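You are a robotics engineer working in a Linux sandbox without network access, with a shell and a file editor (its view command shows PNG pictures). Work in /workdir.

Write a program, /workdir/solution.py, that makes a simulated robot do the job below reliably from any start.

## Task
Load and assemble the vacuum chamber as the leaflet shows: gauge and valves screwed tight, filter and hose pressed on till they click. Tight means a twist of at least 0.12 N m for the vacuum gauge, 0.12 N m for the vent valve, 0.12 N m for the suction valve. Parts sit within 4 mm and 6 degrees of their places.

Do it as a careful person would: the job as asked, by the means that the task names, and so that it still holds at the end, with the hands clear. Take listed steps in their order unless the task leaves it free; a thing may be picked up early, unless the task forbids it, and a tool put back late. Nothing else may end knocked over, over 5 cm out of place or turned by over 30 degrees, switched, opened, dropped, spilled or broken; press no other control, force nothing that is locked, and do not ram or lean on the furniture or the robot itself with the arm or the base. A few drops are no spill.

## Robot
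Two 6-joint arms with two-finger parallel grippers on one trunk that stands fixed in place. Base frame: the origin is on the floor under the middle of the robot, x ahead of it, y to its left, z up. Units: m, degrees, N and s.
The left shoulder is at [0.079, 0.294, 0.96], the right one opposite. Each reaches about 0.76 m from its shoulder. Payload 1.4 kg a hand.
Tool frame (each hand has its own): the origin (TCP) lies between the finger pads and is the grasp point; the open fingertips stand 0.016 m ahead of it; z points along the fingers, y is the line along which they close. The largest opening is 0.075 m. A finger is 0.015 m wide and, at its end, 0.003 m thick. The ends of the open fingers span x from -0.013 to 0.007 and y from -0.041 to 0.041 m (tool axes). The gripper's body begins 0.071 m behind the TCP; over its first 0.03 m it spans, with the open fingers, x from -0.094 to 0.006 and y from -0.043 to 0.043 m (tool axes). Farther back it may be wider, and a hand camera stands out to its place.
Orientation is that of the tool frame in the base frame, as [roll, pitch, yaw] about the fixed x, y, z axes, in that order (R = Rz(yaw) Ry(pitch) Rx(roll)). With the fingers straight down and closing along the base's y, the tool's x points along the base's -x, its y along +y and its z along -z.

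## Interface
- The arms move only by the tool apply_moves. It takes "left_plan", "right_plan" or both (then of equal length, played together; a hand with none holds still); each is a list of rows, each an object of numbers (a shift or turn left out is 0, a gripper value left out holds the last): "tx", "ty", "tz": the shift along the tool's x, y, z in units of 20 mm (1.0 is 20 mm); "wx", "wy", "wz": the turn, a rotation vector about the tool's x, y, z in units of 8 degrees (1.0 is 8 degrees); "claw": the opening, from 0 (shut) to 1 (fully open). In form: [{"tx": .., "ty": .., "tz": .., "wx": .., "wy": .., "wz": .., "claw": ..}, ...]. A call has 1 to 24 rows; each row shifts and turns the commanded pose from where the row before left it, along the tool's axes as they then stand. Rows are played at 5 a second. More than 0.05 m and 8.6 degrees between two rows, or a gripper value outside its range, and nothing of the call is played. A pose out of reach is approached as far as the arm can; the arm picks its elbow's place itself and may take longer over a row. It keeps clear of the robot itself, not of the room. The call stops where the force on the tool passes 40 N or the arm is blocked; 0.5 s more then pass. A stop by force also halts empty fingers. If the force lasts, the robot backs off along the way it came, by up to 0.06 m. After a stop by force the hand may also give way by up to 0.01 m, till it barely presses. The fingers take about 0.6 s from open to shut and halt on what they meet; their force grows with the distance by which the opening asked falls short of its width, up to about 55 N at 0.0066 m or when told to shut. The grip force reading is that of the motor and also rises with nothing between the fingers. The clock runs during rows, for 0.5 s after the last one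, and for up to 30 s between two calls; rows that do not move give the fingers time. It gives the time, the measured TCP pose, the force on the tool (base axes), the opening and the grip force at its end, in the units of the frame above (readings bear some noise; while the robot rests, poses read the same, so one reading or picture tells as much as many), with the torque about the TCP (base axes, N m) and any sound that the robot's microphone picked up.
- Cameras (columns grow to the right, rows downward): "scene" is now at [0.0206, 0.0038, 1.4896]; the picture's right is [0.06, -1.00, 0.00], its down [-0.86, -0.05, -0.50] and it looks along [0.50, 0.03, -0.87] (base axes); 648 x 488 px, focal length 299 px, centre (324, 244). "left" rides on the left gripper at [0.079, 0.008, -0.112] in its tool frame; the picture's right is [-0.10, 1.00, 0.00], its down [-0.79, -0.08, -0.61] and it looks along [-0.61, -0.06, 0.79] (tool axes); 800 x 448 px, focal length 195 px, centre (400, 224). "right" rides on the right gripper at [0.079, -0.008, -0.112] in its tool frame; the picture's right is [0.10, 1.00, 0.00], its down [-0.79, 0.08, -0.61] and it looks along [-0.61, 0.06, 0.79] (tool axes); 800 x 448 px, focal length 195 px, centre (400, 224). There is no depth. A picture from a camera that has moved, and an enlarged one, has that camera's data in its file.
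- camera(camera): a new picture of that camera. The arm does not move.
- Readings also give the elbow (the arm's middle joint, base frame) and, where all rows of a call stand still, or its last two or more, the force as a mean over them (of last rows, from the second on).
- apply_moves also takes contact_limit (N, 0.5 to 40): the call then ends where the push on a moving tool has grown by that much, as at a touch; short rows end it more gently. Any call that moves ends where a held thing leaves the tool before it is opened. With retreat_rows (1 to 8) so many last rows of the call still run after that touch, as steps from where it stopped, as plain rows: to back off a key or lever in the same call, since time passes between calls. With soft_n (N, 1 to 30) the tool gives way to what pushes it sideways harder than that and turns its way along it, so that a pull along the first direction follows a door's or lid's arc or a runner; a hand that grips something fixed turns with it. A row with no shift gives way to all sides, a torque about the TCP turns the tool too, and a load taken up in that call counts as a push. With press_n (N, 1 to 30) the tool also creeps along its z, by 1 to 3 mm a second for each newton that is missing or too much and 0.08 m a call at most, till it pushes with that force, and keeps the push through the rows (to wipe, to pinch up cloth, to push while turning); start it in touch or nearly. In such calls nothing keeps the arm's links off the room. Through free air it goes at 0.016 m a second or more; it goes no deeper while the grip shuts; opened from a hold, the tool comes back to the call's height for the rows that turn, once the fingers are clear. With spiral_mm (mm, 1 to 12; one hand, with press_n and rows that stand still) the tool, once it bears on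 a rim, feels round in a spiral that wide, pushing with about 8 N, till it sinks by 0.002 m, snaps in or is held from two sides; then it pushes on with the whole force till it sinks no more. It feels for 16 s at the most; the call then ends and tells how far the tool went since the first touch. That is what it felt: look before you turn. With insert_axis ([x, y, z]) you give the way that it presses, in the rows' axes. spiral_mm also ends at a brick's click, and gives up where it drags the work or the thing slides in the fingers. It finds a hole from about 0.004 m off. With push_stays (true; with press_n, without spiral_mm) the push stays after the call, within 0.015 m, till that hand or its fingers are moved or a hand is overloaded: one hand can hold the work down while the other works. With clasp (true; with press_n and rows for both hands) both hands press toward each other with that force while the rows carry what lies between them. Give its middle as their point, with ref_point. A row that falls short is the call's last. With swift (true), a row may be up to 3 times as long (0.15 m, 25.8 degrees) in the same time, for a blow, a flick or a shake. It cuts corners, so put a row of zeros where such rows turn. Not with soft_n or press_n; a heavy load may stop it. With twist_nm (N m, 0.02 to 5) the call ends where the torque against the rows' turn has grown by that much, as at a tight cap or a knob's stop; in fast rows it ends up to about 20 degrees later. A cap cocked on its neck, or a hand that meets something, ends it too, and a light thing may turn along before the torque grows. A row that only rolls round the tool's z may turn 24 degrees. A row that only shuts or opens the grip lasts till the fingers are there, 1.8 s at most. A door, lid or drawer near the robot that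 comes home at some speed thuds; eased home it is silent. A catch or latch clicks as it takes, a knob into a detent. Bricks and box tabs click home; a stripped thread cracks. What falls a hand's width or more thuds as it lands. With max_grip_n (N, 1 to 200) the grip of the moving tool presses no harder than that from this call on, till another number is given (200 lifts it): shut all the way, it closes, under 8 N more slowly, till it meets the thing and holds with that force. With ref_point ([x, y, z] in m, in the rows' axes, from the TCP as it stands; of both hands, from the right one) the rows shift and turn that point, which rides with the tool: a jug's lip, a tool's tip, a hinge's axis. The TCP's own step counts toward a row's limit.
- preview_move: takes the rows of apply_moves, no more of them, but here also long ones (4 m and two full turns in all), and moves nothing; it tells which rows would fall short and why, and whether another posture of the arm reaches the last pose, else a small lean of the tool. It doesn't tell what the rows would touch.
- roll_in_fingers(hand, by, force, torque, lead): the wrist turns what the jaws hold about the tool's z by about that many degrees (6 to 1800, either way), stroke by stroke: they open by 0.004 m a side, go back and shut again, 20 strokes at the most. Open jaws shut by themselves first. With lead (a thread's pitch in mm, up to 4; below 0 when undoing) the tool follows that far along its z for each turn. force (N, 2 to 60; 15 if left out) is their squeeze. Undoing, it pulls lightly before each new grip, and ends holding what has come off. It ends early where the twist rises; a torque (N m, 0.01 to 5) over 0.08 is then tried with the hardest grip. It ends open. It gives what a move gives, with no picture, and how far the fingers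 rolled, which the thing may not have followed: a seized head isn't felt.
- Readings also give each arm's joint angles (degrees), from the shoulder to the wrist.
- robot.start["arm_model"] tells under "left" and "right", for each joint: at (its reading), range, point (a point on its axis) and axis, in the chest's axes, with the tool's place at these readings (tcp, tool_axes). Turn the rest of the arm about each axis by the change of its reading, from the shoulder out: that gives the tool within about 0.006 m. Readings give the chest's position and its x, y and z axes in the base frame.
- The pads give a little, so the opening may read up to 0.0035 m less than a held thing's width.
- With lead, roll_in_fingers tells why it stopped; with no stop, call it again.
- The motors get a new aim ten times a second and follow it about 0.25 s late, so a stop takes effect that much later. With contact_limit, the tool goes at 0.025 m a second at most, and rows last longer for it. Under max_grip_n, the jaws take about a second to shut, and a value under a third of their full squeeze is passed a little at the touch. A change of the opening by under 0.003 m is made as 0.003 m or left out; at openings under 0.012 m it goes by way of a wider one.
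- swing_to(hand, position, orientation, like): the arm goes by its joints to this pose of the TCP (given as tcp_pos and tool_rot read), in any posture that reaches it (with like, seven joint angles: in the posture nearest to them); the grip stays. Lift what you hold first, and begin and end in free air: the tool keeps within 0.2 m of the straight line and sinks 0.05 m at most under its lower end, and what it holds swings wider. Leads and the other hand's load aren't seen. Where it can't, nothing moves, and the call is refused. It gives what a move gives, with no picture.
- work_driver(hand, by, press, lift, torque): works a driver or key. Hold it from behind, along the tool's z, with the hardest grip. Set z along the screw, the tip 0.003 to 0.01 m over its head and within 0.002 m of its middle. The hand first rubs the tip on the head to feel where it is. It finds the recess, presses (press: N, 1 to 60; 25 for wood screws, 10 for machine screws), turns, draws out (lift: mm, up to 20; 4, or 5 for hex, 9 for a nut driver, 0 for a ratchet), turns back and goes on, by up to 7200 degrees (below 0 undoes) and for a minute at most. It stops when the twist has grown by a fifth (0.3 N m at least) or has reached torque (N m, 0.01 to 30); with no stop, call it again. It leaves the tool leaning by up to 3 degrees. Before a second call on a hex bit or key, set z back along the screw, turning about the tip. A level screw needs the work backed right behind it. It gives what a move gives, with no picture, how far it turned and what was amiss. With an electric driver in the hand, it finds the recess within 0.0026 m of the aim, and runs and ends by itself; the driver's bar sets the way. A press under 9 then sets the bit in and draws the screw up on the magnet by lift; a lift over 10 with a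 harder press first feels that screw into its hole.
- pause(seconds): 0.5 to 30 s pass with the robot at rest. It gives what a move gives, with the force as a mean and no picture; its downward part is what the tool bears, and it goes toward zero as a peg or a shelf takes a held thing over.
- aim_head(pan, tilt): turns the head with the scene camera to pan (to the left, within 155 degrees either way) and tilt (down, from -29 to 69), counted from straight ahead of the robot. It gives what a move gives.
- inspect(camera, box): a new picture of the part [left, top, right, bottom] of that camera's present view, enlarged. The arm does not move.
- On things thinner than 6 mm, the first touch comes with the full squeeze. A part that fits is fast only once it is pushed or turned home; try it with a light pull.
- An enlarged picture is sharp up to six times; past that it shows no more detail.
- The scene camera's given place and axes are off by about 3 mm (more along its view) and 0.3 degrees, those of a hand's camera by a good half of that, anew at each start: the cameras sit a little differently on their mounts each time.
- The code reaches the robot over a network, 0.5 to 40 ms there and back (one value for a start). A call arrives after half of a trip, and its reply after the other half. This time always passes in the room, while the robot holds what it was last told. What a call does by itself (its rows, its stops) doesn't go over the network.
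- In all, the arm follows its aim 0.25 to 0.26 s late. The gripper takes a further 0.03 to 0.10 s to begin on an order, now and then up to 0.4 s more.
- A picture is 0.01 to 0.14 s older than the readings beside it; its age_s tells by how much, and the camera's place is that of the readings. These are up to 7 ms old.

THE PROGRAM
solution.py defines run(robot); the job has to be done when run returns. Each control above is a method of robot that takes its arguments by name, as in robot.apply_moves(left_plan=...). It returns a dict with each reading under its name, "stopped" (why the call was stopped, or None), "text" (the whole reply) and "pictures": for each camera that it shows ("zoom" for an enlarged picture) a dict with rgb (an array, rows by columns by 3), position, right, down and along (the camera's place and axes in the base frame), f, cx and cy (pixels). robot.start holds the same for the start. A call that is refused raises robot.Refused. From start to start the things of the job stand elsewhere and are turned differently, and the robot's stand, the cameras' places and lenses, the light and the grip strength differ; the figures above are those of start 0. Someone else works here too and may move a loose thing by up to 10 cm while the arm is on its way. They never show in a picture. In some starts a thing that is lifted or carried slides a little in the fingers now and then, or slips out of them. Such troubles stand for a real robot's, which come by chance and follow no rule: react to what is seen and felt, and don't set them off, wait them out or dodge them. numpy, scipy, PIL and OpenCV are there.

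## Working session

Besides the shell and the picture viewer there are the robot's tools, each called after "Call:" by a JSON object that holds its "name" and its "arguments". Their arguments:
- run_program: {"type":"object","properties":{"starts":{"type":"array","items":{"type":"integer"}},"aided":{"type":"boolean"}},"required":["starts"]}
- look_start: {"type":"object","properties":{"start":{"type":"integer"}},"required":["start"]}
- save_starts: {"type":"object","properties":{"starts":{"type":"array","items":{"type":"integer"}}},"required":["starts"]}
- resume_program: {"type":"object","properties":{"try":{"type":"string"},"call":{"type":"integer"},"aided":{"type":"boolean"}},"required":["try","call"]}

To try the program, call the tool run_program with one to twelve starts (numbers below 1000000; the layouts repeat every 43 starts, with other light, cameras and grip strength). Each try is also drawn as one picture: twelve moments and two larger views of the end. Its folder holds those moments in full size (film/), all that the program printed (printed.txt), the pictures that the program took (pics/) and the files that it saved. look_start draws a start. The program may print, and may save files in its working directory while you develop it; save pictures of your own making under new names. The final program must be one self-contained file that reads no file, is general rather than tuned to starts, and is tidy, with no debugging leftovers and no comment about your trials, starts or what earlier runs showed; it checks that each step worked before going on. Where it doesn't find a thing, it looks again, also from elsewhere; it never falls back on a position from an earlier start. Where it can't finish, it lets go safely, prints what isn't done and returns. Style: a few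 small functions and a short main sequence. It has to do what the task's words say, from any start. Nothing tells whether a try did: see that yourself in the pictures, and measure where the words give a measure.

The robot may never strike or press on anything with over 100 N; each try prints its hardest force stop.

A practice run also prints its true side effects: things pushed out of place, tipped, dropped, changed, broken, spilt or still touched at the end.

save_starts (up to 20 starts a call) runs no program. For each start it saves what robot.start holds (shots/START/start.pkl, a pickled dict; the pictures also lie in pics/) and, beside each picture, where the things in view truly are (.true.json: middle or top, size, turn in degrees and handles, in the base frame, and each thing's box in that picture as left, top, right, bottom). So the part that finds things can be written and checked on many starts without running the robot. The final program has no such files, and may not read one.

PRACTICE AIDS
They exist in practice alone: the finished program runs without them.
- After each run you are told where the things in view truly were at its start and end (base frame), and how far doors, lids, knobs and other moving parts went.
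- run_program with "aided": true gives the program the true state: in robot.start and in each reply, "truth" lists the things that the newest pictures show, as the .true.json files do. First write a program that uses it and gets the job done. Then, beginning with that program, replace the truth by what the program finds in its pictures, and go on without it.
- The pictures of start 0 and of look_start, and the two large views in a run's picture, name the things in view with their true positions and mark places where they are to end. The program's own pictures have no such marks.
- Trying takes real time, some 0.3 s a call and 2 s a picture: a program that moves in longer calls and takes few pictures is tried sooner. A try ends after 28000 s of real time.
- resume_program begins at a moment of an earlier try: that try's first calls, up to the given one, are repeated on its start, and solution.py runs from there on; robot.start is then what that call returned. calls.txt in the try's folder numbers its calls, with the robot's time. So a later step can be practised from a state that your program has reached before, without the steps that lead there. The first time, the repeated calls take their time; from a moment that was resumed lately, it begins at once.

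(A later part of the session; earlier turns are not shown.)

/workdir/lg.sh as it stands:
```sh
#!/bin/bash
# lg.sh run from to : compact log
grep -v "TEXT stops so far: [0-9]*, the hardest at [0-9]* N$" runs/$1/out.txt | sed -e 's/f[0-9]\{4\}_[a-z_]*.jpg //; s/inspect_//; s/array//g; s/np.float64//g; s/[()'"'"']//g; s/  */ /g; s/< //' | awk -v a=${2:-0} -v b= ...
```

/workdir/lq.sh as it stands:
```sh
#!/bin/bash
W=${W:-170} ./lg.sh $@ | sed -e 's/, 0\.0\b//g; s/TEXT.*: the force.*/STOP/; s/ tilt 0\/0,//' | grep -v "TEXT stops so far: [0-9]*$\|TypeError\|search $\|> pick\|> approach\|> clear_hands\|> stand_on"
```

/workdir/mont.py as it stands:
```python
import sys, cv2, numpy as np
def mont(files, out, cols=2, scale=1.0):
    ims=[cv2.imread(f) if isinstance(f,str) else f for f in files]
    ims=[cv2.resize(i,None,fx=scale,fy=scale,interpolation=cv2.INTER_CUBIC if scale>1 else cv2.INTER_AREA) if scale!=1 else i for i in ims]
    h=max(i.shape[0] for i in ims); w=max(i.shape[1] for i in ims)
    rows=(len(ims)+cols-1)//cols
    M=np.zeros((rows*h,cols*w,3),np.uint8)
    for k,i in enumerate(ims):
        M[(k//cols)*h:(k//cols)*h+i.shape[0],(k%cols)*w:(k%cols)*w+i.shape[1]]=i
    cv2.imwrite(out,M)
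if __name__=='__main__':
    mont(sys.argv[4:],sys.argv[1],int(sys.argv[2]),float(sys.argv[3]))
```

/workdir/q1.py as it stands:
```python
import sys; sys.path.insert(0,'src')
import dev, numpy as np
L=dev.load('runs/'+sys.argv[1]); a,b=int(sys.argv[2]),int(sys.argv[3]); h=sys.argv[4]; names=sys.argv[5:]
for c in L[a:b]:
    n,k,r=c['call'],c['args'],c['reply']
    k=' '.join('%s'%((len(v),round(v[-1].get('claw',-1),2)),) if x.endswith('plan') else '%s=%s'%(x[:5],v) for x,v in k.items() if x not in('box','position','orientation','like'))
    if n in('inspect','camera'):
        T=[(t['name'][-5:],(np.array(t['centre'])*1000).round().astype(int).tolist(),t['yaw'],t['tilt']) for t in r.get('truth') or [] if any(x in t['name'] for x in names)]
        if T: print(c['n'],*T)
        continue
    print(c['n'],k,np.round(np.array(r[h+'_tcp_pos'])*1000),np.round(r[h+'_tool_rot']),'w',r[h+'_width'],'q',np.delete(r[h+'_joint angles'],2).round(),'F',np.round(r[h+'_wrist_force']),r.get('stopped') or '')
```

```bash
cd /workdir && for s in 1 3 6 21 25 30 31; do echo == $s; n=$(grep "press_down" runs/039_start$s/out.txt | head -1 | sed 's/^\[\([0-9]*\).*/\1/'); h=$(grep "press_down" runs/039_start$s/out.txt | head -1 | awk '{print $NF}'); grep "approach coupler" runs/039_start$s/out.txt | grep "<" | tail -1 | cut -c1-200;  python q1.py 039_start$s $((n-12)) $((n+3)) $h coupler | cut -c1-150 | uniq -f1; done
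```

```text
== 1
[419 798s] < approach coupler left [512. 182. 760.] pitch 30 yaw -73 cost 2.3 open 46 hold [ 0.1 -7.8 11. ] -> left [467.  67. 905.] pitch -60 yaw -140
438 ('upler', [467, 74, 926], -140.0, 2)
440 (11, -1) [458.  65. 903.] [178. -60.  40.] w 0.0208 q [ 52.  46.  88.  46. 150. -90.] F [-1. -0.  0.] 
441 (8, -1) [457.  67. 902.] [178. -60.  30.] w 0.0208 q [  51.   37.  105.   20.  148. -110.] F [ 0. -2.  1.] 
442 (1, -1) [458.  67. 904.] [178. -61.  31.] w 0.0208 q [  51.   37.  104.   21.  149. -109.] F [ 0. -2. -1.] 
443 ('upler', [467, 73, 904], -150.0, 1)
446 (1, -1) [457.  67. 903.] [178. -60.  30.] w 0.0208 q [  51.   37.  104.   21.  149. -109.] F [-1.  1.  1.] 
447 (2, 0.34) max_g=200 [458.  67. 904.] [178. -60.  30.] w 0.0259 q [  51.   37.  104.   21.  149. -109.] F [-1.  1. -1.] 
448 (2, 0.44) max_g=200 [458.  66. 904.] [177. -60.  31.] w 0.0327 q [  51.   37.  104.   21.  149. -110.] F [-0. -1.  0.] 
449 (10, -1) [425.  45. 911.] [177. -60.  31.] w 0.0327 q [ 57.  37. 101.  33. 150. -99.] F [ 0.  2. -1.] 
450 (7, -1) [426.  45. 973.] [177. -60.  31.] w 0.0327 q [ 57.  31.  96.  45. 149. -99.] F [ 1. -0. -1.] 
451 (23, 0.0) [464.  72. 977.] [180.  20. 134.] w 0.0 q [ 29.  36.  58.  67.  85. -16.] F [ 0. -2. -0.] 
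452 ('upler', [468, 74, 904], -129.0, 8)
== 3
[367 689s] < approach coupler left [367. 455. 764.] pitch 30 yaw 52 cost 2.3 open 46 hold [ 0.6 -7.8 11. ] -> left [402.  80. 906.] pitch -60 yaw 88
390 ('upler', [398, 70, 927], 83.0, 1)
392 (12, -1) [404.  77. 907.] [174. -61. -89.] w 0.0207 q [  9.  32. 111.  31.  29. 100.] F [0. 1. 3.] 
393 (8, -1) [404.  78. 900.] [172. -60. -97.] w 0.0207 q [ 9. 42. 94. 56. 30. 80.] F [-1.  0.  3.] 
394 (1, -1) [405.  77. 903.] [172. -60. -97.] w 0.0207 q [ 9. 42. 94. 56. 30. 80.] F [ 2.  1. -0.] 
395 ('upler', [400, 71, 904], 73.0, 2)
398 (1, -1) [405.  77. 902.] [171. -60. -96.] w 0.0207 q [ 9. 43. 94. 57. 30. 80.] F [-5.  1. -0.] 
399 (2, 0.34) max_g=200 [406.  77. 902.] [171. -60. -96.] w 0.0258 q [ 9. 43. 94. 57. 30. 80.] F [-3.  0.  1.] 
400 (2, 0.44) max_g=200 [407.  76. 903.] [171. -60. -96.] w 0.0327 q [ 9. 43. 93. 57. 30. 80.] F [-2. -0. -0.] 
401 (10, -1) [422. 111. 912.] [170. -60. -96.] w 0.0327 q [ 4. 46. 86. 69. 32. 71.] F [-4. -1.  0.] 
402 (7, -1) [425. 108. 971.] [170. -60. -96.] w 0.0327 q [ 4. 42. 79. 80. 32. 72.] F [ 1.  1. -2.] 
403 (20, 0.0) [403.  68. 971.] [ 180.   18. -178.] w 0.0 q [ 35.  26.  74.  66. 101.  35.] F [ 3. -1.  1.] 
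404 ('upler', [401, 71, 904], 125.0, 6)
== 6
[381 792s] < approach coupler left [434. 254. 759.] pitch 29 yaw 76 cost 2.5 open 46 hold [ 0.  -7.8  8.5] -> left [363. -27. 903.] pitch -60 yaw 66
406 ('upler', [364, -30, 930], 68.0, 1)
408 (12, -1) [371. -16. 909.] [ 179.  -62. -110.] w 0.0203 q [23. 40. 98. 38. 28. 96.] F [-0.  1.  1.] 
409 (8, -1) [373. -16. 904.] [ 178.  -62. -119.] w 0.0203 q [23. 50. 80. 63. 29. 76.] F [-2.  0.  3.] 
410 (1, -1) [373. -15. 906.] [ 179.  -62. -119.] w 0.0203 q [23. 50. 80. 63. 29. 76.] F [ 0. -0. -1.] 
411 ('upler', [362, -29, 907], 58.0, 1)
414 (1, -1) [372. -17. 905.] [-179.  -62. -120.] w 0.0203 q [23. 50. 81. 61. 28. 76.] F [ 3. -0.  1.] 
415 (2, 0.34) max_g=200 [370. -16. 903.] [ 179.  -62. -119.] w 0.0255 q [23. 50. 82. 61. 28. 77.] F [ 3.  0. -1.] 
416 (2, 0.43) max_g=200 [368. -15. 903.] [ 178.  -62. -118.] w 0.0325 q [23. 50. 82. 62. 28. 76.] F [-1. -0. -1.] 
417 (10, -1) [385.  15. 912.] [ 178.  -62. -118.] w 0.0325 q [19. 52. 76. 72. 30. 68.] F [-4.  0.  0.] 
418 (7, -1) [379.  14. 971.] [ 178.  -62. -118.] w 0.0325 q [19. 45. 74. 81. 30. 69.] F [-3.  1. -1.] 
419 (21, 0.0) [357. -28. 969.] [-180.   17.  149.] w 0.0 q [48. 33. 64. 67. 94. 16.] F [ 2. -2.  2.] 
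420 ('upler', [361, -30, 904], 69.0, 7)
== 21
[291 562s] < approach coupler left [508. 179. 758.] pitch 40 yaw -93 cost 3.3 open 46 hold [ 0.2 -6.9  9.8] -> left [470.  71. 902.] pitch -50 yaw -138
305 ('upler', [477, 79, 928], -140.0, 1)
307 (12, -1) [475.  75. 901.] [-179.  -50.   39.] w 0.0208 q [ 48.  45.  83.  51. 140. -94.] F [ 0. -0.  1.] 
308 (8, -1) [474.  76. 899.] [-178.  -51.   29.] w 0.0208 q [  47.   37.   98.   31.  139. -110.] F [ 2. -2.  4.] 
309 (1, -1) [474.  76. 900.] [-178.  -51.   28.] w 0.0208 q [  47.   37.   98.   31.  140. -110.] F [-1.  1. -0.] 
310 ('upler', [478, 81, 908], -150.0, 2)
312 ('upler', [478, 81, 909], -150.0, 2)
313 (1, -1) [474.  75. 900.] [-178.  -51.   28.] w 0.0208 q [  48.   37.   98.   31.  140. -110.] F [-0.  1.  1.] 
314 (2, 0.34) max_g=200 [474.  75. 900.] [-178.  -51.   28.] w 0.0257 q [  48.   37.   98.   31.  140. -110.] F [ 0. -1.  0.] 
315 (2, 0.44) max_g=200 [474.  75. 900.] [-178.  -51.   28.] w 0.0328 q [  48.   37.   98.   31.  140. -110.] F [ 1. -0. -0.] 
316 (10, -1) [439.  54. 910.] [-178.  -51.   28.] w 0.0328 q [  53.   36.   96.   40.  140. -102.] F [ 1. -0. -1.] 
317 (6, -1) [438.  55. 969.] [-177.  -51.   27.] w 0.0328 q [  53.   31.   90.   52.  140. -102.] F [ 1.  0. -2.] 
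318 (23, 0.0) [479.  83. 967.] [179.  30. 102.] w 0.0 q [ 23.  34.  65.  62.  67. -50.] F [ 3. -1.  1.] 
319 ('upler', [480, 83, 906], -151.0, 12)
== 25
[361 742s] < approach coupler left [308. 491. 758.] pitch 30 yaw 41 cost 2.3 open 46 hold [-0.4 -7.8 11. ] -> left [453. 132. 903.] pitch -60 yaw -141
393 ('upler', [463, 136, 930], -138.0, 2)
395 (12, -1) [458. 130. 912.] [-177.  -62.   36.] w 0.0208 q [  46.   35.  106.   30.  152. -102.] F [-2. -1.  2.] 
396 (6, -1) [457. 133. 904.] [-176.  -61.   28.] w 0.0208 q [  45.   30.  117.   12.  149. -116.] F [ 1. -3.  2.] 
397 (1, -1) [458. 133. 904.] [-176.  -61.   28.] w 0.0208 q [  45.   30.  117.   12.  149. -116.] F [-1. -2.  0.] 
398 ('upler', [463, 137, 903], -145.0, 2)
401 (1, -1) [458. 134. 904.] [-176.  -61.   28.] w 0.0208 q [  45.   30.  118.   10.  149. -117.] F [-2. -1.  1.] 
402 (2, 0.34) max_g=200 [458. 135. 902.] [-176.  -61.   28.] w 0.0259 q [  45.   30.  118.   10.  149. -118.] F [ 1. -3. -1.] 
403 (2, 0.44) max_g=200 [457. 136. 902.] [-176.  -61.   28.] w 0.0329 q [  45.   30.  118.   10.  149. -118.] F [-1. -0.  0.] 
404 (10, -1) [424. 118. 913.] [-177.  -61.   28.] w 0.0329 q [  50.   28.  118.   20.  150. -108.] F [ 0. -0. -1.] 
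405 (6, -1) [424. 121. 974.] [-177.  -61.   27.] w 0.0329 q [  50.   18.  115.   31.  150. -110.] F [-1.  1. -2.] 
406 (23, 0.0) [466. 142. 971.] [178.  17. 135.] w 0.0 q [ 22.  31.  67.  66.  85. -23.] F [ 3. -2.  1.] 
407 ('upler', [460, 136, 904], -142.0, 7)
== 30
[274 519s] < approach coupler left [511. 253. 757.] pitch 29 yaw -93 cost 2.3 open 46 hold [ 0.4 -7.8 11. ] -> left [380. 128. 902.] pitch -60 yaw -141
292 ('upler', [393, 134, 929], -144.0, 1)
294 (11, -1) [378. 119. 915.] [170. -62.  47.] w 0.0207 q [ 57.  30. 114.  41. 153. -79.] F [-0.  0.  1.] 
295 (8, -1) [376. 122. 912.] [170. -61.  37.] w 0.0207 q [ 57.  21. 129.  17. 151. -99.] F [ 0. -1.  0.] 
296 (1, -1) [376. 123. 913.] [170. -61.  38.] w 0.0207 q [ 57.  21. 129.  18. 151. -99.] F [ 1.  2. -0.] 
297 ('upler', [392, 134, 904], -154.0, 2)
300 (1, -1) [375. 123. 912.] [169. -61.  39.] w 0.0207 q [ 57.  21. 129.  18. 151. -98.] F [2. 3. 1.] 
301 (2, 0.34) max_g=200 [375. 122. 912.] [169. -61.  39.] w 0.0258 q [ 57.  21. 129.  18. 151. -98.] F [-0.  2.  0.] 
302 (2, 0.44) max_g=200 [374. 121. 910.] [170. -61.  38.] w 0.0329 q [ 57.  22. 128.  18. 151. -98.] F [1. 2. 0.] 
303 (10, -1) [338.  99. 914.] [170. -61.  38.] w 0.0329 q [ 65.  24. 123.  35. 151. -82.] F [0. 2. 1.] 
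304 (6, -1) [337.  98. 973.] [171. -61.  37.] w 0.0329 q [ 65.  16. 117.  50. 151. -81.] F [ 1.  0. -2.] 
305 (19, 0.0) [391. 124. 984.] [177.  18.  91.] w 0.0 q [ 27.  16.  84.  68.  75. -60.] F [1. 0. 1.] 
306 ('upler', [393, 135, 904], -147.0, 8)
== 31
[384 792s] < approach coupler right [558.  35. 757.] pitch 40 yaw 79 cost 4.1 open 46 hold [-0.3  6.9  9.8] -> right [340. -38. 902.] pitch -50 yaw 142
403 ('upler', [349, -38, 927], -41.0, 1)
405 (11, -1) [348. -46. 894.] [175. -47. -36.] w 0.0205 q [ 64.  40.  91.  65. 134. -72.] F [-0. -0.  2.] 
406 (8, -1) [347. -46. 895.] [173. -48. -44.] w 0.0206 q [ 63.  49.  76.  81. 132. -60.] F [-1. -3.  4.] 
407 (1, -1) [347. -44. 897.] [174. -48. -44.] w 0.0206 q [ 63.  49.  76.  81. 132. -60.] F [2. 3. 1.] 
408 ('upler', [349, -37, 909], -50.0, 1)
411 (1, -1) [347. -44. 897.] [174. -48. -44.] w 0.0206 q [ 63.  49.  77.  81. 132. -60.] F [1. 3. 1.] 
412 (2, 0.34) max_g=200 [347. -44. 896.] [173. -48. -44.] w 0.0256 q [ 63.  49.  77.  81. 132. -60.] F [ 0.  2. -0.] 
413 (2, 0.43) max_g=200 [347. -45. 896.] [173. -48. -44.] w 0.0326 q [ 63.  49.  77.  81. 132. -60.] F [ 1.  2. -0.] 
414 (4, -1) [337. -36. 902.] [173. -48. -43.] w 0.0326 q [ 65.  50.  74.  84. 132. -58.] F [-0. -2.  0.] 
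415 (1, -1) [336. -38. 900.] [172. -48. -43.] w 0.0326 q [ 65.  50.  75.  84. 132. -58.] F [ 1.  3. -0.] 
416 (23, 0.0) [345. -41. 984.] [176.  22. -91.] w 0.0 q [ 39.  20.  79.  69.  71. -49.] F [ 0. -0.  1.] 
417 ('upler', [383, -13, 850], 165.0, 88)
```

```bash
cd /workdir && W=200 ./lq.sh 039_start3 39 425 | grep -v "place \|load " | cut -c1-190 | head -130
```

```text
[39 71s] survey carr 5 gask 6 pump ? leaf 19 firs 5 seco 5 lid 4 pot 3 hold 5 gaug 14 suct 9 vent 4 filt 3 coup 9
[39 71s] STATE 39 suction valve
[39 71s] FWD suction valve cpu 63
[39 71s] STATE 39 coupler
[39 71s] FWD coupler cpu 63
[39 71s] STATE 39 suction valve
[39 71s] FWD suction valve cpu 63
[39 71s] STATE 39 gasket
[41 104s] part left gasket [0.68], [-0.2 7.6 3.8] tilt 1/0
[43 109s] part left gasket [0.69], [-0.9 6.6 3.8] tilt 1/0
[43 109s] home_in True
[43 109s] approach gasket left [480. 349. 764.] pitch -0 yaw -15 cost 0.4 open 37 hold [20.7 77.3 19.5] -> left [406. 96. 834.] pitch 0 yaw -16
[48 119s] > line_up left pot
[50 119s] chamber left pot [0.45], [1.2 0. 4.4] yaw -91.0/-92.0, rel [-26.4 42.5 114.9]
[55 130s] chamber left pot [0.46], [ 1. -1.4 4.8] yaw -91.0/-92.0, rel [-1.9 -0.3 88.5]
[58 134s] chamber left pot [0.44], [ 1.1 -1.2 4.8] yaw -91.0/-92.0, rel [-0.3 -0.4 89.6]
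[59 136s] > let_go left
[63 140s] chamber left pot [0.48], [ 4.4 -2.8 4.3] yaw -91.0/-92.0, None
[64 140s] sits left gasket pot False, [0.65], [1.6 0.6 5.9] [-1.5, 4.3, 3.9]
[66 142s] part left gasket [0.64], [1. 0.5 5.7] tilt 1/0
[68 147s] part left gasket [0.66], [1.5 1.1 4.8] tilt 1/0
[68 147s] home_in True
[68 147s] approach gasket left [351. 89. 838.] pitch 9 yaw 24 cost 0.4 open 37 hold [20.7 77.3 19.5] -> left [355. 86. 835.] pitch 10 yaw 24
[73 154s] > line_up left pot
[75 154s] chamber left pot [0.53], [2.1 1.1 7. ] yaw -91.0/-92.0, rel [-20.4 46.7 121.5]
[79 162s] chamber left pot [0.49], [ 1.4 -0.4 7.1] yaw -91.0/-92.0, rel [-2.2 0.8 89.4]
[82 166s] chamber left pot [0.47], [ 1.6 -0.1 7.1] yaw -91.0/-92.0, rel [ 0.7 -0.3 89.5]
[83 168s] > let_go left
[87 171s] chamber left pot [0.43], [ 7.5 -1.8 1.9] yaw -91.0/-92.0, None
[88 171s] sits left gasket pot False, [0.55], [2. 1.4 4.4] tilt 1/0, [-2.9, 5.3, 4.7]
[90 174s] part left gasket [0.66], [1.7 2.7 5.2] tilt 1/0
[92 178s] part left gasket [0.63], [0.6 0.7 5.1] tilt 1/0
[92 178s] home_in True
[92 178s] approach gasket left [351. 89. 838.] pitch 9 yaw 24 cost 0.4 open 37 hold [20.7 77.3 19.5] -> left [358. 87. 833.] pitch 10 yaw 24
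[97 186s] > line_up left pot
[99 186s] chamber left pot [0.55], [2.3 1.4 7.5] yaw -91.0/-92.0, rel [-20.8 50. 118.5]
[103 193s] chamber left pot [0.51], [ 1.3 -0.2 7.2] yaw -91.0/-92.0, rel [-1.6 1.2 89.9]
[107 201s] chamber left pot [0.48], [1.6 0.1 7.2] yaw -91.0/-92.0, rel [ 0.4 -0.8 90. ]
[108 203s] > let_go left
[112 206s] chamber left pot [0.45], [ 8. -1.6 2.3] yaw -91.0/-92.0, None
[113 206s] sits left gasket pot False, [0.56], [2.6 1.7 4.4] tilt 1/0, [-2.8, 5.1, 4.3]
[113 206s] MISHAP the gasket does not sit right do_stage/attempt/attempt/fit_gasket/seat
[113 206s] > let_go left
[126 214s] search gasket 0.71 [3.5 3.4 1. ] tilt 1/0
[126 214s] survey carr 5 gask 4 pump ? leaf 19 firs 5 seco 5 lid 5 pot 8 hold 5 gaug 14 suct 9 vent 5 filt 3 coup 9
[126 214s] STATE 126 gasket
[128 246s] part left gasket [0.55], [1.1 1.6 4.3] tilt 1/0
[131 254s] part left gasket [0.65], [0.2 1.7 4.9] tilt 1/0
[131 254s] home_in True
[131 254s] approach gasket left [363. 94. 838.] pitch 9 yaw 15 cost 0.4 open 37 hold [-20.7 77.3 19.5] -> left [460. 54. 833.] pitch 10 yaw -60
[136 264s] > line_up left pot
[138 264s] chamber left pot [0.55], [3.4 3.1 3.9] yaw -135.0/-92.0, rel [-13.3 57.2 123.3]
[142 272s] chamber left pot [0.5], [2.4 2.8 5.8] yaw -135.0/-92.0, rel [-1.4 1. 87.3]
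[147 283s] chamber left pot [0.6], [0.9 2.9 6.9] yaw -135.0/-92.0, rel [-0.2 0.7 89.3]
[148 285s] > let_go left
[152 288s] chamber left pot [0.6], [1.7 3.3 8.4] yaw -135.0/-92.0, None
[153 288s] sits left gasket pot True, [0.64], [1.3 3.7 6.2] [0.1, 0.8, 0. ]
[153 288s] DONE gasket cpu 108
[153 288s] STATE 153 coupler
[153 288s] FWD coupler cpu 108
[153 288s] STATE 153 lid
[156 298s] part right lid [0.7], [2.9 2.7 3.4] tilt 0/0
[158 303s] part right lid [0.7], [3.1 2.6 3.6] tilt 0/0
[158 303s] home_in True
[158 303s] approach lid right [ 323. -295. 776.] pitch 10 yaw -93 cost 1.1 open 49 hold [ 1.2 -0. 35.9] -> right [384. 19. 864.] pitch 10 yaw 46
[164 315s] > line_up right gasket
[166 315s] chamber right gasket [0.7, 0.1], [1.9 4. 2.6] yaw -45.0/-95.0, rel [-38.1 26.9 46.3]
[172 329s] chamber right gasket [0.73], [2.2 2.9 2.4] yaw -45.0/-95.0, rel [-1.1 0.7 18.8]
[176 337s] chamber right gasket [0.66], [2.2 3. 2.5] yaw -45.0/-95.0, rel [ 0.1 -0.1 20.8]
[177 338s] > let_go right
[181 341s] chamber right gasket [0.77], [1. 4.8 2.4] yaw -45.0/-95.0, None
[182 341s] sits right lid gasket True, [0.66], [2.3 4.6 5.9] [0.7, 1. , 0. ]
[182 341s] DONE lid cpu 114
[193 348s] survey carr 5 pump ? leaf 6 firs 4 seco 5 pot 4 hold 5 gaug 14 suct 9 vent 5 filt 3 coup 9
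[193 348s] STATE 193 suction valve
[193 348s] > start_thread suction valve lid
[193 348s] TROUBLE in approach a pose is out of the right arms reach
[193 348s] TROUBLE in start_thread a pose is out of the right arms reach
[193 348s] MISHAP a pose is out of the right arms reach do_stage/attempt/attempt/screw_on/start_thread/bring/fetch/approach/hover/travel
[202 348s] survey carr 5 pump ? leaf 6 firs 5 seco 5 pot 4 hold 5 gaug 14 suct 9 vent 5 filt 3 coup 9
[202 348s] STATE 202 suction valve
[202 348s] > start_thread suction valve lid
[204 412s] part right suction valve [0.77], [ 2.5 1.5 -1.6] tilt 89/90
[206 423s] part right suction valve [0.7], [ 2.3 1.3 -0.7] tilt 92/90
[210 440s] part right suction valve [0.64], [ 2.5 2.1 -1.8] tilt 94/90
[210 440s] home_in True
[210 440s] approach suction valve right [ 470. -364. 774.] pitch 0 yaw -47 cost 2.3 open 75 hold [ 4.7 7.7 27. ] -> right [ 337. -243. 762.] pitch 1 yaw 30
[214 446s] > lay_down right
[218 459s] > let_go right
[223 467s] part right suction valve [0.77], [ 0.8 1.6 -1. ] tilt 91/92
[226 476s] part right suction valve [0.73], [ 0.9 2.7 -0.8] tilt 92/92
[226 476s] home_in True
[226 476s] approach suction valve right [ 321. -247. 757.] pitch 42 yaw 22 cost 2.5 open 48 hold [ 3.4 6. 35.8] -> right [392. 77. 886.] pitch -50 yaw 157
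[232 491s] > line_up right lid
[234 491s] chamber right lid [0.62, 0.84], [4.5 5.1 7.1] yaw -134.0/-134.0, rel [-47.2 -31.9 55.3]
[241 505s] chamber right lid [0.63, 0.72], [3.3 5.9 6.6] yaw -133.9/-134.0, rel [-48.9 -25.7 35.5]
[245 509s] chamber right lid [0.62, 0.8], [2.8 5.8 7.7] yaw -133.8/-134.0, rel [-48.6 -27.8 33.1]
[251 513s] chamber right lid [0.63, 0.57], [2.3 4.3 7.3] yaw -133.5/-133.0, rel [-48.5 -27.7 25.4]
[252 513s] > let_go right
[257 517s] chamber right lid [0.63, 0.76, 0.33], [3.5 4.3 8.3] yaw -133.5/-133.0, None
[258 517s] sits right suction valve lid True, [0.36], [5.4 3.1 4.3] [-0.7, -0.5, 0. ]
[258 517s] > tighten suction valve lid
[258 517s] best_stroke suction valve left [401. 75. 880.] pitch 0 yaw 82, 180
[262 534s] chamber left lid [0.62, 0.82, 0.35], [1.6 1.3 7.2] yaw -133.5/-133.0, None
[267 546s] chamber left lid [0.71, 0.26], [ 4.6 -0.6 8.9] yaw -133.2/-133.0, None
[272 556s] wind left at 0 +180, False, w 22.8, -0.3/0.03, None
[276 563s] chamber left lid [0.72, 0.34], [ 3.8 -1.2 8.3] yaw -133.7/-133.0, None
[279 571s] wind left at 180 +180, False, w 20.4, -0.2/0.04, None
[283 578s] chamber left lid [0.7, 0.39], [ 4.3 -1.3 9.3] yaw -133.5/-133.0, None
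[286 586s] wind left at 360 +180, False, w 20.7, -0.4/0.06, None
[290 593s] chamber left lid [0.71, 0.31], [ 4.1 -1.1 8.5] yaw -133.7/-134.0, None
[294 602s] wind left at 539 +180, False, w 20.4, -0.2/0.03, None
[298 610s] chamber left lid [0.71, 0.38], [ 4.2 -1.2 8.1] yaw -133.8/-134.0, None
[304 620s] wind left at 719 +180, False, w 20.7, -0.2/0.05, None
[308 628s] chamber left lid [0.7, 0.26], [ 5. -0.3 8.4] yaw -133.6/-134.0, None
[343 655s] wind left at 899 +178, False, w 20.4, -0.5/0.08 -0.1/0.04 -0.1/-0.01 -0.2/0.05 -0.3/0.06 -0.7/0.07 -0.6/0.13 -1.1/0.15, None
[347 662s] chamber left lid [0.71, 0.33], [ 4.2 -1. 8.2] yaw -133.9/-134.0, None
[354 668s] wind left at 1077 +18, True, w 21.0, -0.4/0.20 -1.1/0.22 -1.1/0.27 -1.5/0.40 -2.9/0.57, None
[360 674s] chamber left lid [0.58, 0.73, 0.15], [1.7 0.9 6.8] yaw -136.5/-136.0, None
[361 674s] sits left suction valve lid True, [0.36], [3.2 1. 3. ] [-0.3, -1.1, 0. ]
[362 674s] > true_up lid
[362 674s] DONE suction valve cpu 206
[362 674s] STATE 362 coupler
[364 680s] part left coupler [0.75], [-8.1 9. 4.6] tilt 90/90
[367 689s] part left coupler [0.78], [-8.1 7.5 5.3] tilt 90/90
[367 689s] home_in True
[367 689s] approach coupler left [367. 455. 764.] pitch 30 yaw 52 cost 2.3 open 46 hold [ 0.6 -7.8 11. ] -> left [402. 80. 906.] pitch -60 yaw 88
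[373 700s] > line_up left lid
[375 700s] chamber left lid [0.34, 0.6], [ 3.1 1. 26.1] yaw -136.7/-136.0, rel [-50.1 -25. 101.7]
[381 711s] chamber left lid [0.41, 0.53, 0.58], [ 4.4 2.3 25.4] yaw -136.6/-136.0, rel [-47. -28.3 90.4]
```

```bash
cd /workdir && W=200 ./lq.sh 039_start2 275 390 | grep -v "place \|load \|STATE" | cut -c1-190 | head -70; W=200 ./lq.sh 039_start8 39 195 | grep -v "place \|load \|STATE" | cut -c1-190 | head -60
```

```text
[279 538s] wind left at 897 +171, True, w 20.5, -0.8/0.08 -1.0/0.11 -1.2/0.21 -1.3/0.18 -1.7/0.20 -1.8/0.17 -1.7/0.23 -2.8/0.42, None
[285 544s] chamber left lid [0.6, 0.43, 0.12, 0.24], [-1. -8. 8.2] yaw -87.6/-88.0, None
[286 544s] sits left suction valve lid True, [0.7], [-0.5 -8.4 4.4] [-0.1, 0.6, 0. ]
[287 544s] > true_up lid
[287 544s] DONE suction valve cpu 146
[289 551s] part left coupler [0.76], [-4.7 6.5 2.6] tilt 90/90
[292 559s] part left coupler [0.74], [-4.8 4.8 3.1] tilt 90/90
[292 559s] home_in True
[292 559s] approach coupler left [352. 299. 761.] pitch 30 yaw 9 cost 1.2 open 46 hold [0. 0. 6.5] -> left [334. -24. 903.] pitch -60 yaw 65
[293 561s] STOP
[294 562s] TROUBLE in pick the fingers missed the coupler
[294 562s] MISHAP the fingers missed the coupler do_stage/attempt/attempt/press_on/bring/fetch/pick
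[294 562s] > let_go left
[306 570s] survey carr 4 pump ? leaf 22 firs 4 seco 5 pot 6 hold 7 gaug 5 vent 5 filt 5 coup 6
[308 596s] part left coupler [0.76], [-4.9 4.7 2.6] tilt 91/91
[311 604s] part left coupler [0.73], [-5.3 4.8 3. ] tilt 91/91
[311 604s] home_in True
[311 604s] approach coupler left [352. 300. 761.] pitch 31 yaw 10 cost 3.2 open 46 hold [0. 0. 6.5] -> left [334. -24. 903.] pitch -60 yaw 73
[312 606s] STOP
[313 607s] TROUBLE in pick the fingers missed the coupler
[313 607s] MISHAP the fingers missed the coupler do_stage/attempt/attempt/press_on/bring/fetch/pick
[313 607s] > let_go left
[325 615s] survey carr 4 pump ? leaf 22 firs 4 seco 5 pot 6 hold 7 gaug 5 vent 5 filt 5 coup 6
[327 640s] part left coupler [0.74], [-4.7 4.4 2.7] tilt 91/91
[330 648s] part left coupler [0.73], [-5.4 4.7 3. ] tilt 91/91
[330 648s] home_in True
[330 648s] approach coupler left [352. 300. 761.] pitch 31 yaw 10 cost 5.1 open 46 hold [0. 0. 6.5] -> left [334. -24. 903.] pitch -60 yaw 73
[331 651s] STOP
[332 652s] TROUBLE in pick the fingers missed the coupler
[332 652s] MISHAP the fingers missed the coupler do_stage/attempt/attempt/press_on/bring/fetch/pick
[332 652s] > let_go left
[344 660s] survey carr 4 pump ? leaf 22 firs 4 seco 5 pot 6 hold 7 gaug 5 vent 5 filt 6 coup 6
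[346 685s] part left coupler [0.74], [-4.7 5.3 2.4] tilt 91/91
[349 693s] part left coupler [0.72], [-5.1 4.3 3. ] tilt 91/91
[349 693s] home_in True
[349 693s] approach coupler left [352. 300. 761.] pitch 31 yaw 10 cost 7.2 open 46 hold [0. 0. 6.5] -> left [334. -24. 903.] pitch -60 yaw 73
[350 696s] STOP
[351 696s] TROUBLE in pick the fingers missed the coupler
[351 696s] MISHAP the fingers missed the coupler do_stage/attempt/attempt/press_on/bring/fetch/pick
[351 696s] > let_go left
[363 704s] survey carr 4 pump ? leaf 22 firs 4 seco 5 pot 6 hold 7 gaug 5 vent 5 filt 6 coup 6
[365 729s] part left coupler [0.76], [-5. 4.6 2.5] tilt 91/91
[368 737s] part left coupler [0.72], [-5.1 5. 2.9] tilt 91/91
[368 737s] home_in True
[368 737s] approach coupler left [352. 300. 761.] pitch 31 yaw 10 cost 9.2 open 46 hold [0. 0. 6.5] -> left [334. -24. 903.] pitch -60 yaw 73
[369 740s] STOP
[370 740s] TROUBLE in pick the fingers missed the coupler
[370 740s] MISHAP the fingers missed the coupler do_stage/attempt/attempt/press_on/bring/fetch/pick
[370 740s] > let_go left
[382 748s] survey carr 4 pump ? leaf 22 firs 4 seco 5 pot 6 hold 8 gaug 5 vent 5 filt 6 coup 6
[384 773s] part left coupler [0.75], [-4.8 4.8 2.7] tilt 91/91
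[386 778s] part left coupler [0.71], [-5.1 4. 2.9] tilt 91/91
[386 778s] home_in True
[386 778s] approach coupler left [352. 299. 761.] pitch 31 yaw 10 cost 11.1 open 46 hold [0. 0. 6.5] -> left [334. -24. 903.] pitch -60 yaw 73
[387 780s] STOP
[388 781s] TROUBLE in pick the fingers missed the coupler
[388 781s] MISHAP the fingers missed the coupler do_stage/attempt/attempt/press_on/bring/fetch/pick
[388 781s] cpu 264
[389 781s] END chamber pot [0. 0. 0.] -89.0 0
[389 781s] END cup carrier [-81. 203. -8.] 97.0 0
[389 781s] END silicone cup [-160. 25. -13.] -68.0 0
[389 781s] END silicone cup [ -43. -142. -13.] -72.0 0
[389 781s] END rim gasket [ 0. -1. 39.] -31.0 0
[389 781s] END chamber lid [ 0. 0. 60.] -88.0 0
[389 781s] END vacuum gauge [228. -97. -18.] -107.0 180
[389 781s] END vent valve [ 70. -418. -32.] -102.0 91
[389 781s] END suction valve [-29. 48. 88.] 141.0 0
[389 781s] END air filter [ 178. -346. -33.] 104.0 92
[389 781s] END hose coupler [-19. 364. -25.] 105.0 91
[389 781s] END fittings holder [ 101. -262. -30.] -95.0 0
[40 90s] > line_up left pot
[42 90s] chamber left pot [0.56], [-0.9 -1.8 5.5] yaw -90.0/-90.0, rel [-31.5 36.5 108.4]
[50 111s] chamber left pot [0.48], [-4.1 0.4 4.5] yaw -90.0/-90.0, rel [ 2.5 2.3 93.2]
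[54 119s] chamber left pot [0.48], [-4.1 0.3 4.4] yaw -90.0/-90.0, rel [-0.6 0.5 93.3]
[55 124s] > let_go left
[59 129s] chamber left pot [0.54], [-4. 0.4 4. ] yaw -90.0/-90.0, None
[60 129s] sits left carrier pot True, [0.57], [-3.7 0.1 1.5] [ 0.7, -0.3, 0. ]
[60 129s] DONE carrier cpu 33
[62 133s] part left first cup [0.61], [-2. 1.9 0.4] tilt 0/0
[64 138s] TROUBLE in part the first cup is not where it was
[64 138s] part left first cup [0.17], [-2. 1.9 0.4] tilt 0/0
[64 138s] TROUBLE in home_in the first cup is not where it was
[64 138s] home_in None
[64 138s] TROUBLE in approach the first cup is not where it was
[64 138s] MISHAP the first cup is not where it was do_stage/attempt/attempt/load_cup/seat/bring/fetch/approach/home_in/part
[64 138s] > let_go left
[78 149s] survey gask 3 pump ? leaf 10 firs 1 seco 1 lid 3 pot 4 hold 2 gaug 35 suct 3 vent 5 filt 0 coup 11
[81 186s] part left second cup [0.61], [-2.9 -0.3 0.4] tilt 0/0
[83 192s] TROUBLE in part the second cup is not where it was
[83 192s] part left second cup [0.0], [-2.9 -0.3 0.4] tilt 0/0
[83 192s] TROUBLE in home_in the second cup is not where it was
[83 192s] home_in None
[83 192s] TROUBLE in approach the second cup is not where it was
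[83 192s] MISHAP the second cup is not where it was do_stage/attempt/attempt/load_cup/seat/bring/fetch/approach/home_in/part
[83 192s] > let_go left
[97 203s] survey gask 3 pump ? leaf 10 firs 1 seco 1 lid 3 pot 4 hold 2 gaug 35 suct 3 vent 5 filt 0 coup 11
[100 240s] part right first cup [0.56], [-5.3 2.1 0.5] tilt 0/0
[104 252s] part right first cup [0.49], [-5. 3. 0.3] tilt 0/0
[104 252s] home_in True
[104 252s] approach first cup right [602. -32. 805.] pitch 40 yaw 60 cost 1.6 open 59 hold [ 0. 0. 65.] -> right [471. 58. 816.] pitch 40 yaw 80
[109 263s] > line_up right carrier
[111 263s] chamber right carrier [0.46, 0.53], [-3.3 2.1 2.5] yaw 90.9/90.0, rel [39.7 3.3 88.6]
[115 271s] chamber right carrier [0.54, 0.42], [-4.6 2.3 1.8] yaw 90.5/90.0, rel [41.3 -0.8 22.7]
[122 289s] chamber right carrier [0.55, 0.46], [-4.8 2.4 2. ] yaw 90.4/90.0, rel [42.4 0.4 22.3]
[123 291s] > let_go right
[127 295s] chamber right carrier [0.45, 0.52], [-3.9 2.8 2.1] yaw 91.0/90.0, None
[128 295s] sits right first cup carrier True, [0.63], [-3.6 1.6 1.8] [ 1. , -0.3, 0. ]
[128 295s] DONE first cup cpu 108
[133 311s] part left second cup [0.59], [-2.3 -0.2 0.4] tilt 0/0
[135 316s] TROUBLE in part the second cup is not where it was
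[135 316s] part left second cup [0.0], [-2.3 -0.2 0.4] tilt 0/0
[135 316s] TROUBLE in home_in the second cup is not where it was
[135 316s] home_in None
[135 316s] TROUBLE in approach the second cup is not where it was
[135 316s] MISHAP the second cup is not where it was do_stage/attempt/attempt/load_cup/seat/bring/fetch/approach/home_in/part
[135 316s] > let_go left
[149 326s] survey gask 3 pump ? leaf 10 seco 1 lid 3 pot 5 hold 2 gaug 35 suct 3 vent 5 filt 0 coup 11
[152 362s] part left second cup [0.57], [-3.2 -0.8 0.5] tilt 0/0
[155 371s] TROUBLE in part the second cup is not where it was
[155 371s] part left second cup [0.0], [-3.2 -0.8 0.5] tilt 0/0
[155 371s] TROUBLE in home_in the second cup is not where it was
[155 371s] home_in None
[155 371s] TROUBLE in approach the second cup is not where it was
[155 371s] MISHAP the second cup is not where it was do_stage/attempt/attempt/load_cup/seat/bring/fetch/approach/home_in/part
[155 371s] > let_go left
[169 381s] survey gask 3 pump ? leaf 11 seco 1 lid 3 pot 5 hold 2 gaug 35 suct 3 vent 5 filt 0 coup 11
[172 417s] part left second cup [0.57], [-3.3 -1. 0.4] tilt 0/0
[174 422s] TROUBLE in part the second cup is not where it was
[174 422s] part left second cup [0.0], [-3.3 -1. 0.4] tilt 0/0
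[174 422s] TROUBLE in home_in the second cup is not where it was
```

```bash
cd /workdir && W=200 ./lq.sh 039_start17 100 195 | grep -v "place \|load \|STATE" | cut -c1-190 | head -50;  W=200 ./lq.sh 039_start1 39 130 | grep -v "place \|load \|STATE" | cut -c1-190 | head -50
```

```text
[102 254s] chamber left carrier [0.62, 0.42, 0.37], [-3.3 -0. -0.6] yaw -85.9/-86.0, rel [43.1 1.8 22.1]
[105 259s] chamber left carrier [0.64, 0.59, 0.35], [-3.3 -0.4 -0.5] yaw -85.8/-86.0, rel [42.3 0.2 22.5]
[106 261s] > let_go left
[110 265s] chamber left carrier [0.61, 0.86, 0.36], [-1.9 0.1 0.4] yaw -84.7/-86.0, None
[111 265s] sits left second cup carrier True, [0.66], [-2.4 -0.3 0.1] [0.4, 0.2, 0. ]
[111 265s] DONE second cup cpu 85
[121 270s] search suction valve 0.29 [270.2 616.4 3.2] tilt 94/91
[121 270s] survey gask 4 pump ? leaf 19 lid 5 pot 1 hold 6 gaug 5 suct 673 vent 7 filt 8 coup 6
[121 270s] FWD gauge cpu 118
[121 270s] > look_from left
[130 305s] search suction valve 0.51 [-6.1 7.5 3.7] tilt 92/91
[130 305s] > best_draw
[130 305s] best_draw left [412. 99. 825.] pitch 0 yaw 47, [-35. , 60.6, 0. ]
[132 338s] chamber left carrier [0.57, 0.9, 0.83, 0.39], [-3.7 -0.3 -0.3] yaw -85.3/-86.0, None
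[138 354s] > let_go left
[142 358s] chamber left carrier [0.57, 0.76, 0.13, 0.44], [-1.7 1.4 -1.5] yaw -81.6/-82.0, None
[152 362s] survey gask 4 pump ? leaf 19 lid 5 pot 3 hold 6 gaug 5 suct 8 vent 7 filt 8 coup 6
[152 362s] FWD suction valve cpu 254
[152 362s] FWD vent valve cpu 257
[152 362s] FWD filter cpu 257
[152 362s] FWD coupler cpu 257
[152 362s] FWD gauge cpu 258
[155 400s] part right suction valve [0.81], [-3.1 8. -2.2] tilt 91/91
[155 400s] TROUBLE in approach no hand can take the suction valve toward its place
[155 400s] > best_draw
[155 400s] best_draw right [394. 42. 821.] pitch 0 yaw 142, [-20. , -34.6, 0. ]
[157 433s] chamber right carrier [0.52, 0.29, 0.24, 0.48], [-3.2 6.3 0.8] yaw -86.6/-82.0, None
[164 451s] > let_go right
[168 455s] TROUBLE in chamber the carrier is not where it was
[168 455s] chamber right carrier [0.06, 0.05, 0.23, 0.11], [ 5.7 -0.8 0.8] yaw -86.6/-73.0, None
[168 455s] MISHAP the carrier is not where it was do_stage/attempt/attempt/draw_pot_off/chamber
[168 455s] > let_go right
[182 469s] survey gask 4 pump ? leaf 19 lid 5 pot 3 hold 6 gaug 5 suct 8 vent 7 filt 8 coup 6
[182 469s] FWD vent valve cpu 385
[182 469s] FWD filter cpu 385
[182 469s] FWD suction valve cpu 385
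[182 469s] cpu 385
[183 469s] END chamber pot [0. 0. 0.] -73.0 0
[183 469s] END cup carrier [ 0. 1. -2.] -73.0 0
[183 469s] END silicone cup [-14. 41. -3.] 46.0 0
[183 469s] END silicone cup [ 13. -39. -3.] -94.0 0
[183 469s] END rim gasket [156. 164. -35.] -90.0 0
[183 469s] END chamber lid [ -75. -305. -22.] -20.0 0
[183 469s] END vacuum gauge [ 97. -199. -18.] -179.0 0
[183 469s] END vent valve [ -56. -155. -32.] -5.0 91
[183 469s] END suction valve [181. -44. -32.] 161.0 91
[183 469s] END air filter [ 131. -458. -33.] -166.0 93
[183 469s] END hose coupler [-120. 279. -31.] 120.0 90
[39 69s] survey carr 7 gask 7 pump ? leaf 3 firs 6 seco 6 lid 7 pot 4 hold 9 gaug 7 suct 6 vent 8 filt 7 coup 11
[39 69s] FWD suction valve cpu 63
[39 69s] FWD coupler cpu 63
[39 69s] FWD suction valve cpu 64
[41 104s] part left gasket [0.74], [4.5 3.4 2.3] tilt 1/0
[43 108s] part left gasket [0.76], [3.9 3.4 2.3] tilt 1/0
[43 108s] home_in True
[43 108s] approach gasket left [580. 346. 762.] pitch 10 yaw -15 cost 0.6 open 37 hold [20.7 77.3 19.5] -> left [508. 104. 834.] pitch 10 yaw -5
[48 117s] > line_up left pot
[50 117s] chamber left pot [0.46], [ 7.6 -1.3 1.8] yaw -90.5/-91.0, rel [-38.6 31.9 125.7]
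[54 125s] chamber left pot [0.55], [ 8.2 -0.7 4.3] yaw -90.5/-91.0, rel [ 0.8 -0.8 89. ]
[59 136s] chamber left pot [0.56], [ 8.7 -0.2 5. ] yaw -90.5/-91.0, rel [ 0.5 0.4 91. ]
[60 138s] > let_go left
[64 142s] chamber left pot [0.59], [8.8 1.2 5.5] yaw -90.5/-91.0, None
[65 142s] TROUBLE in sits the gasket is not seen in its place
[65 142s] sits left gasket pot None, [0.21], [ 2. 6.5 -3.4] tilt 2/10, [-0. , -0.6, 0.3]
[65 142s] > let_go left
[78 150s] search gasket 0.47 [ 7.6 1.8 -6. ] tilt 4/10
[78 150s] survey carr 7 gask 7 pump ? leaf 3 firs 6 seco 6 lid 7 pot 8 hold 9 gaug 7 suct 6 vent 8 filt 7 coup 11
[80 186s] part right gasket [0.83], [7.5 1.6 0. ] tilt 9/10
[83 194s] part right gasket [0.83], [ 6.6 2.9 -0.4] tilt 10/10
[83 194s] home_in True
[83 194s] approach gasket right [431. 19. 849.] pitch 17 yaw 90 cost 0.6 open 37 hold [-80. 0. 19.5] -> right [424. 26. 836.] pitch 10 yaw 90
[88 201s] > line_up right pot
[90 201s] chamber right pot [0.49], [8.5 3.5 5. ] yaw -90.5/-91.0, rel [-29.2 -40.7 114. ]
[94 209s] chamber right pot [0.45], [7.8 1.4 3.6] yaw -90.5/-91.0, rel [-2.8 0.3 90.6]
[97 213s] chamber right pot [0.44], [6.9 2.5 3.9] yaw -90.5/-91.0, rel [ 1.3 0.4 89.2]
[100 217s] chamber right pot [0.44], [6.9 2.7 3.9] yaw -90.5/-91.0, rel [-0.2 0.1 89.5]
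[101 219s] > let_go right
[105 222s] chamber right pot [0.49], [7.6 3.8 6.3] yaw -90.5/-91.0, None
[106 222s] sits right gasket pot False, [0.8], [7. 3.3 1.1] tilt 3/4, [1. , 0.2, 3. ]
[108 224s] part right gasket [0.81], [8. 1.5 1.2] tilt 3/4
[112 235s] part right gasket [0.81], [ 6.7 2.3 -0.3] tilt 4/4
[112 235s] home_in True
[112 235s] approach gasket right [427. 49. 841.] pitch 17 yaw 74 cost 0.5 open 37 hold [-77.3 20.7 19.5] -> right [446. 85. 837.] pitch 20 yaw 45
[117 244s] > line_up right pot
[119 244s] chamber right pot [0.56], [7.3 4.8 4.2] yaw -90.5/-91.0, rel [-28.1 -43.1 126.2]
[124 255s] chamber right pot [0.48], [7.6 2.7 3.8] yaw -90.5/-91.0, rel [-2.1 -0.3 89.6]
[130 269s] chamber right pot [0.43], [7.9 2.9 3.8] yaw -90.5/-91.0, rel [ 0.8 -0.1 89.2]
```

```bash
cd /workdir && python mont.py v.png 3 0.62 runs/039_start2/f0289*.jpg runs/039_start2/f0292*.jpg runs/039_start8/f0081*.jpg runs/039_start8/f0083*.jpg runs/039_start8/f0064*.jpg runs/039_start1/f0065*.jpg; python q1.py 039_start2 290 297 left coupler; python q1.py 039_start1 57 66 left gasket "chamber pot"
```

```text
290 (15, -1) [352. 305. 783.] [ 178.   26. -174.] w 0.0446 q [  1.  12. 144.  -1.  95.   6.] F [0. 1. 2.] 
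291 (15, -1) [355. 303. 784.] [ 178.   26. -174.] w 0.0446 q [  2.  12. 144.  -1.  96.   6.] F [-0.  0.  1.] 
292 ('upler', [346, 300, 757], 101.0, 90)
293 (8, -1) conta=12 [353. 302. 756.] [ 178.   26. -174.] w 0.0446 q [  2.  18. 146. -10.  96.   6.] F [-0.  0.  0.] stopped in row 8 (left hand): the force on the tool changed by as much as was asked; the commanded pose now lies on the row's line, as far along as the tool got
294 hand=left [353. 303. 756.] [ 178.   26. -174.] w 0.0446 q [  2.  18. 146. -10.  96.   6.] F [-0.  1.  0.] 
295 (1, -1) [353. 303. 756.] [ 178.   26. -174.] w 0.0443 q [  2.  18. 146. -10.  96.   6.] F [ 0. -0.  0.] 
296 (2, 0.75) max_g=200 [352. 305. 756.] [ 177.   26. -175.] w 0.0564 q [  2.  18. 146. -10.  96.   6.] F [ 0.  0. -1.] 
57 (15, -1) [504.  99. 850.] [179.  11. 174.] w 0.0116 q [24. 54. 54. 62. 94. 18.] F [ 2. -0.  0.] 
58 ('r pot', [495, 24, 782], -91.0, 0) ('asket', [498, 22, 838], -65.0, 1)
59 ('r pot', [495, 24, 782], -91.0, 0) ('asket', [498, 22, 838], -65.0, 1)
60 (5, -1) [505.  99. 843.] [180.  11. 174.] w 0.0116 q [24. 54. 56. 60. 94. 18.] F [ 2. -1.  6.] 
61 (1, -1) [505. 100. 844.] [179.  11. 174.] w 0.0116 q [24. 54. 56. 60. 94. 18.] F [-1.  0. -1.] 
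62 (2, 0.31) max_g=200 [505. 100. 844.] [180.  11. 174.] w 0.0235 q [24. 54. 56. 60. 94. 18.] F [-1.  0.  1.] 
63 (5, -1) [504. 100. 884.] [180.  11. 174.] w 0.0235 q [24. 53. 48. 68. 94. 18.] F [-7.  2. -2.] 
64 ('r pot', [495, 24, 782], -91.0, 0) ('asket', [502, 18, 828], -66.0, 10)
65 ('r pot', [495, 24, 782], -91.0, 0) ('asket', [502, 18, 828], -66.0, 10)
```

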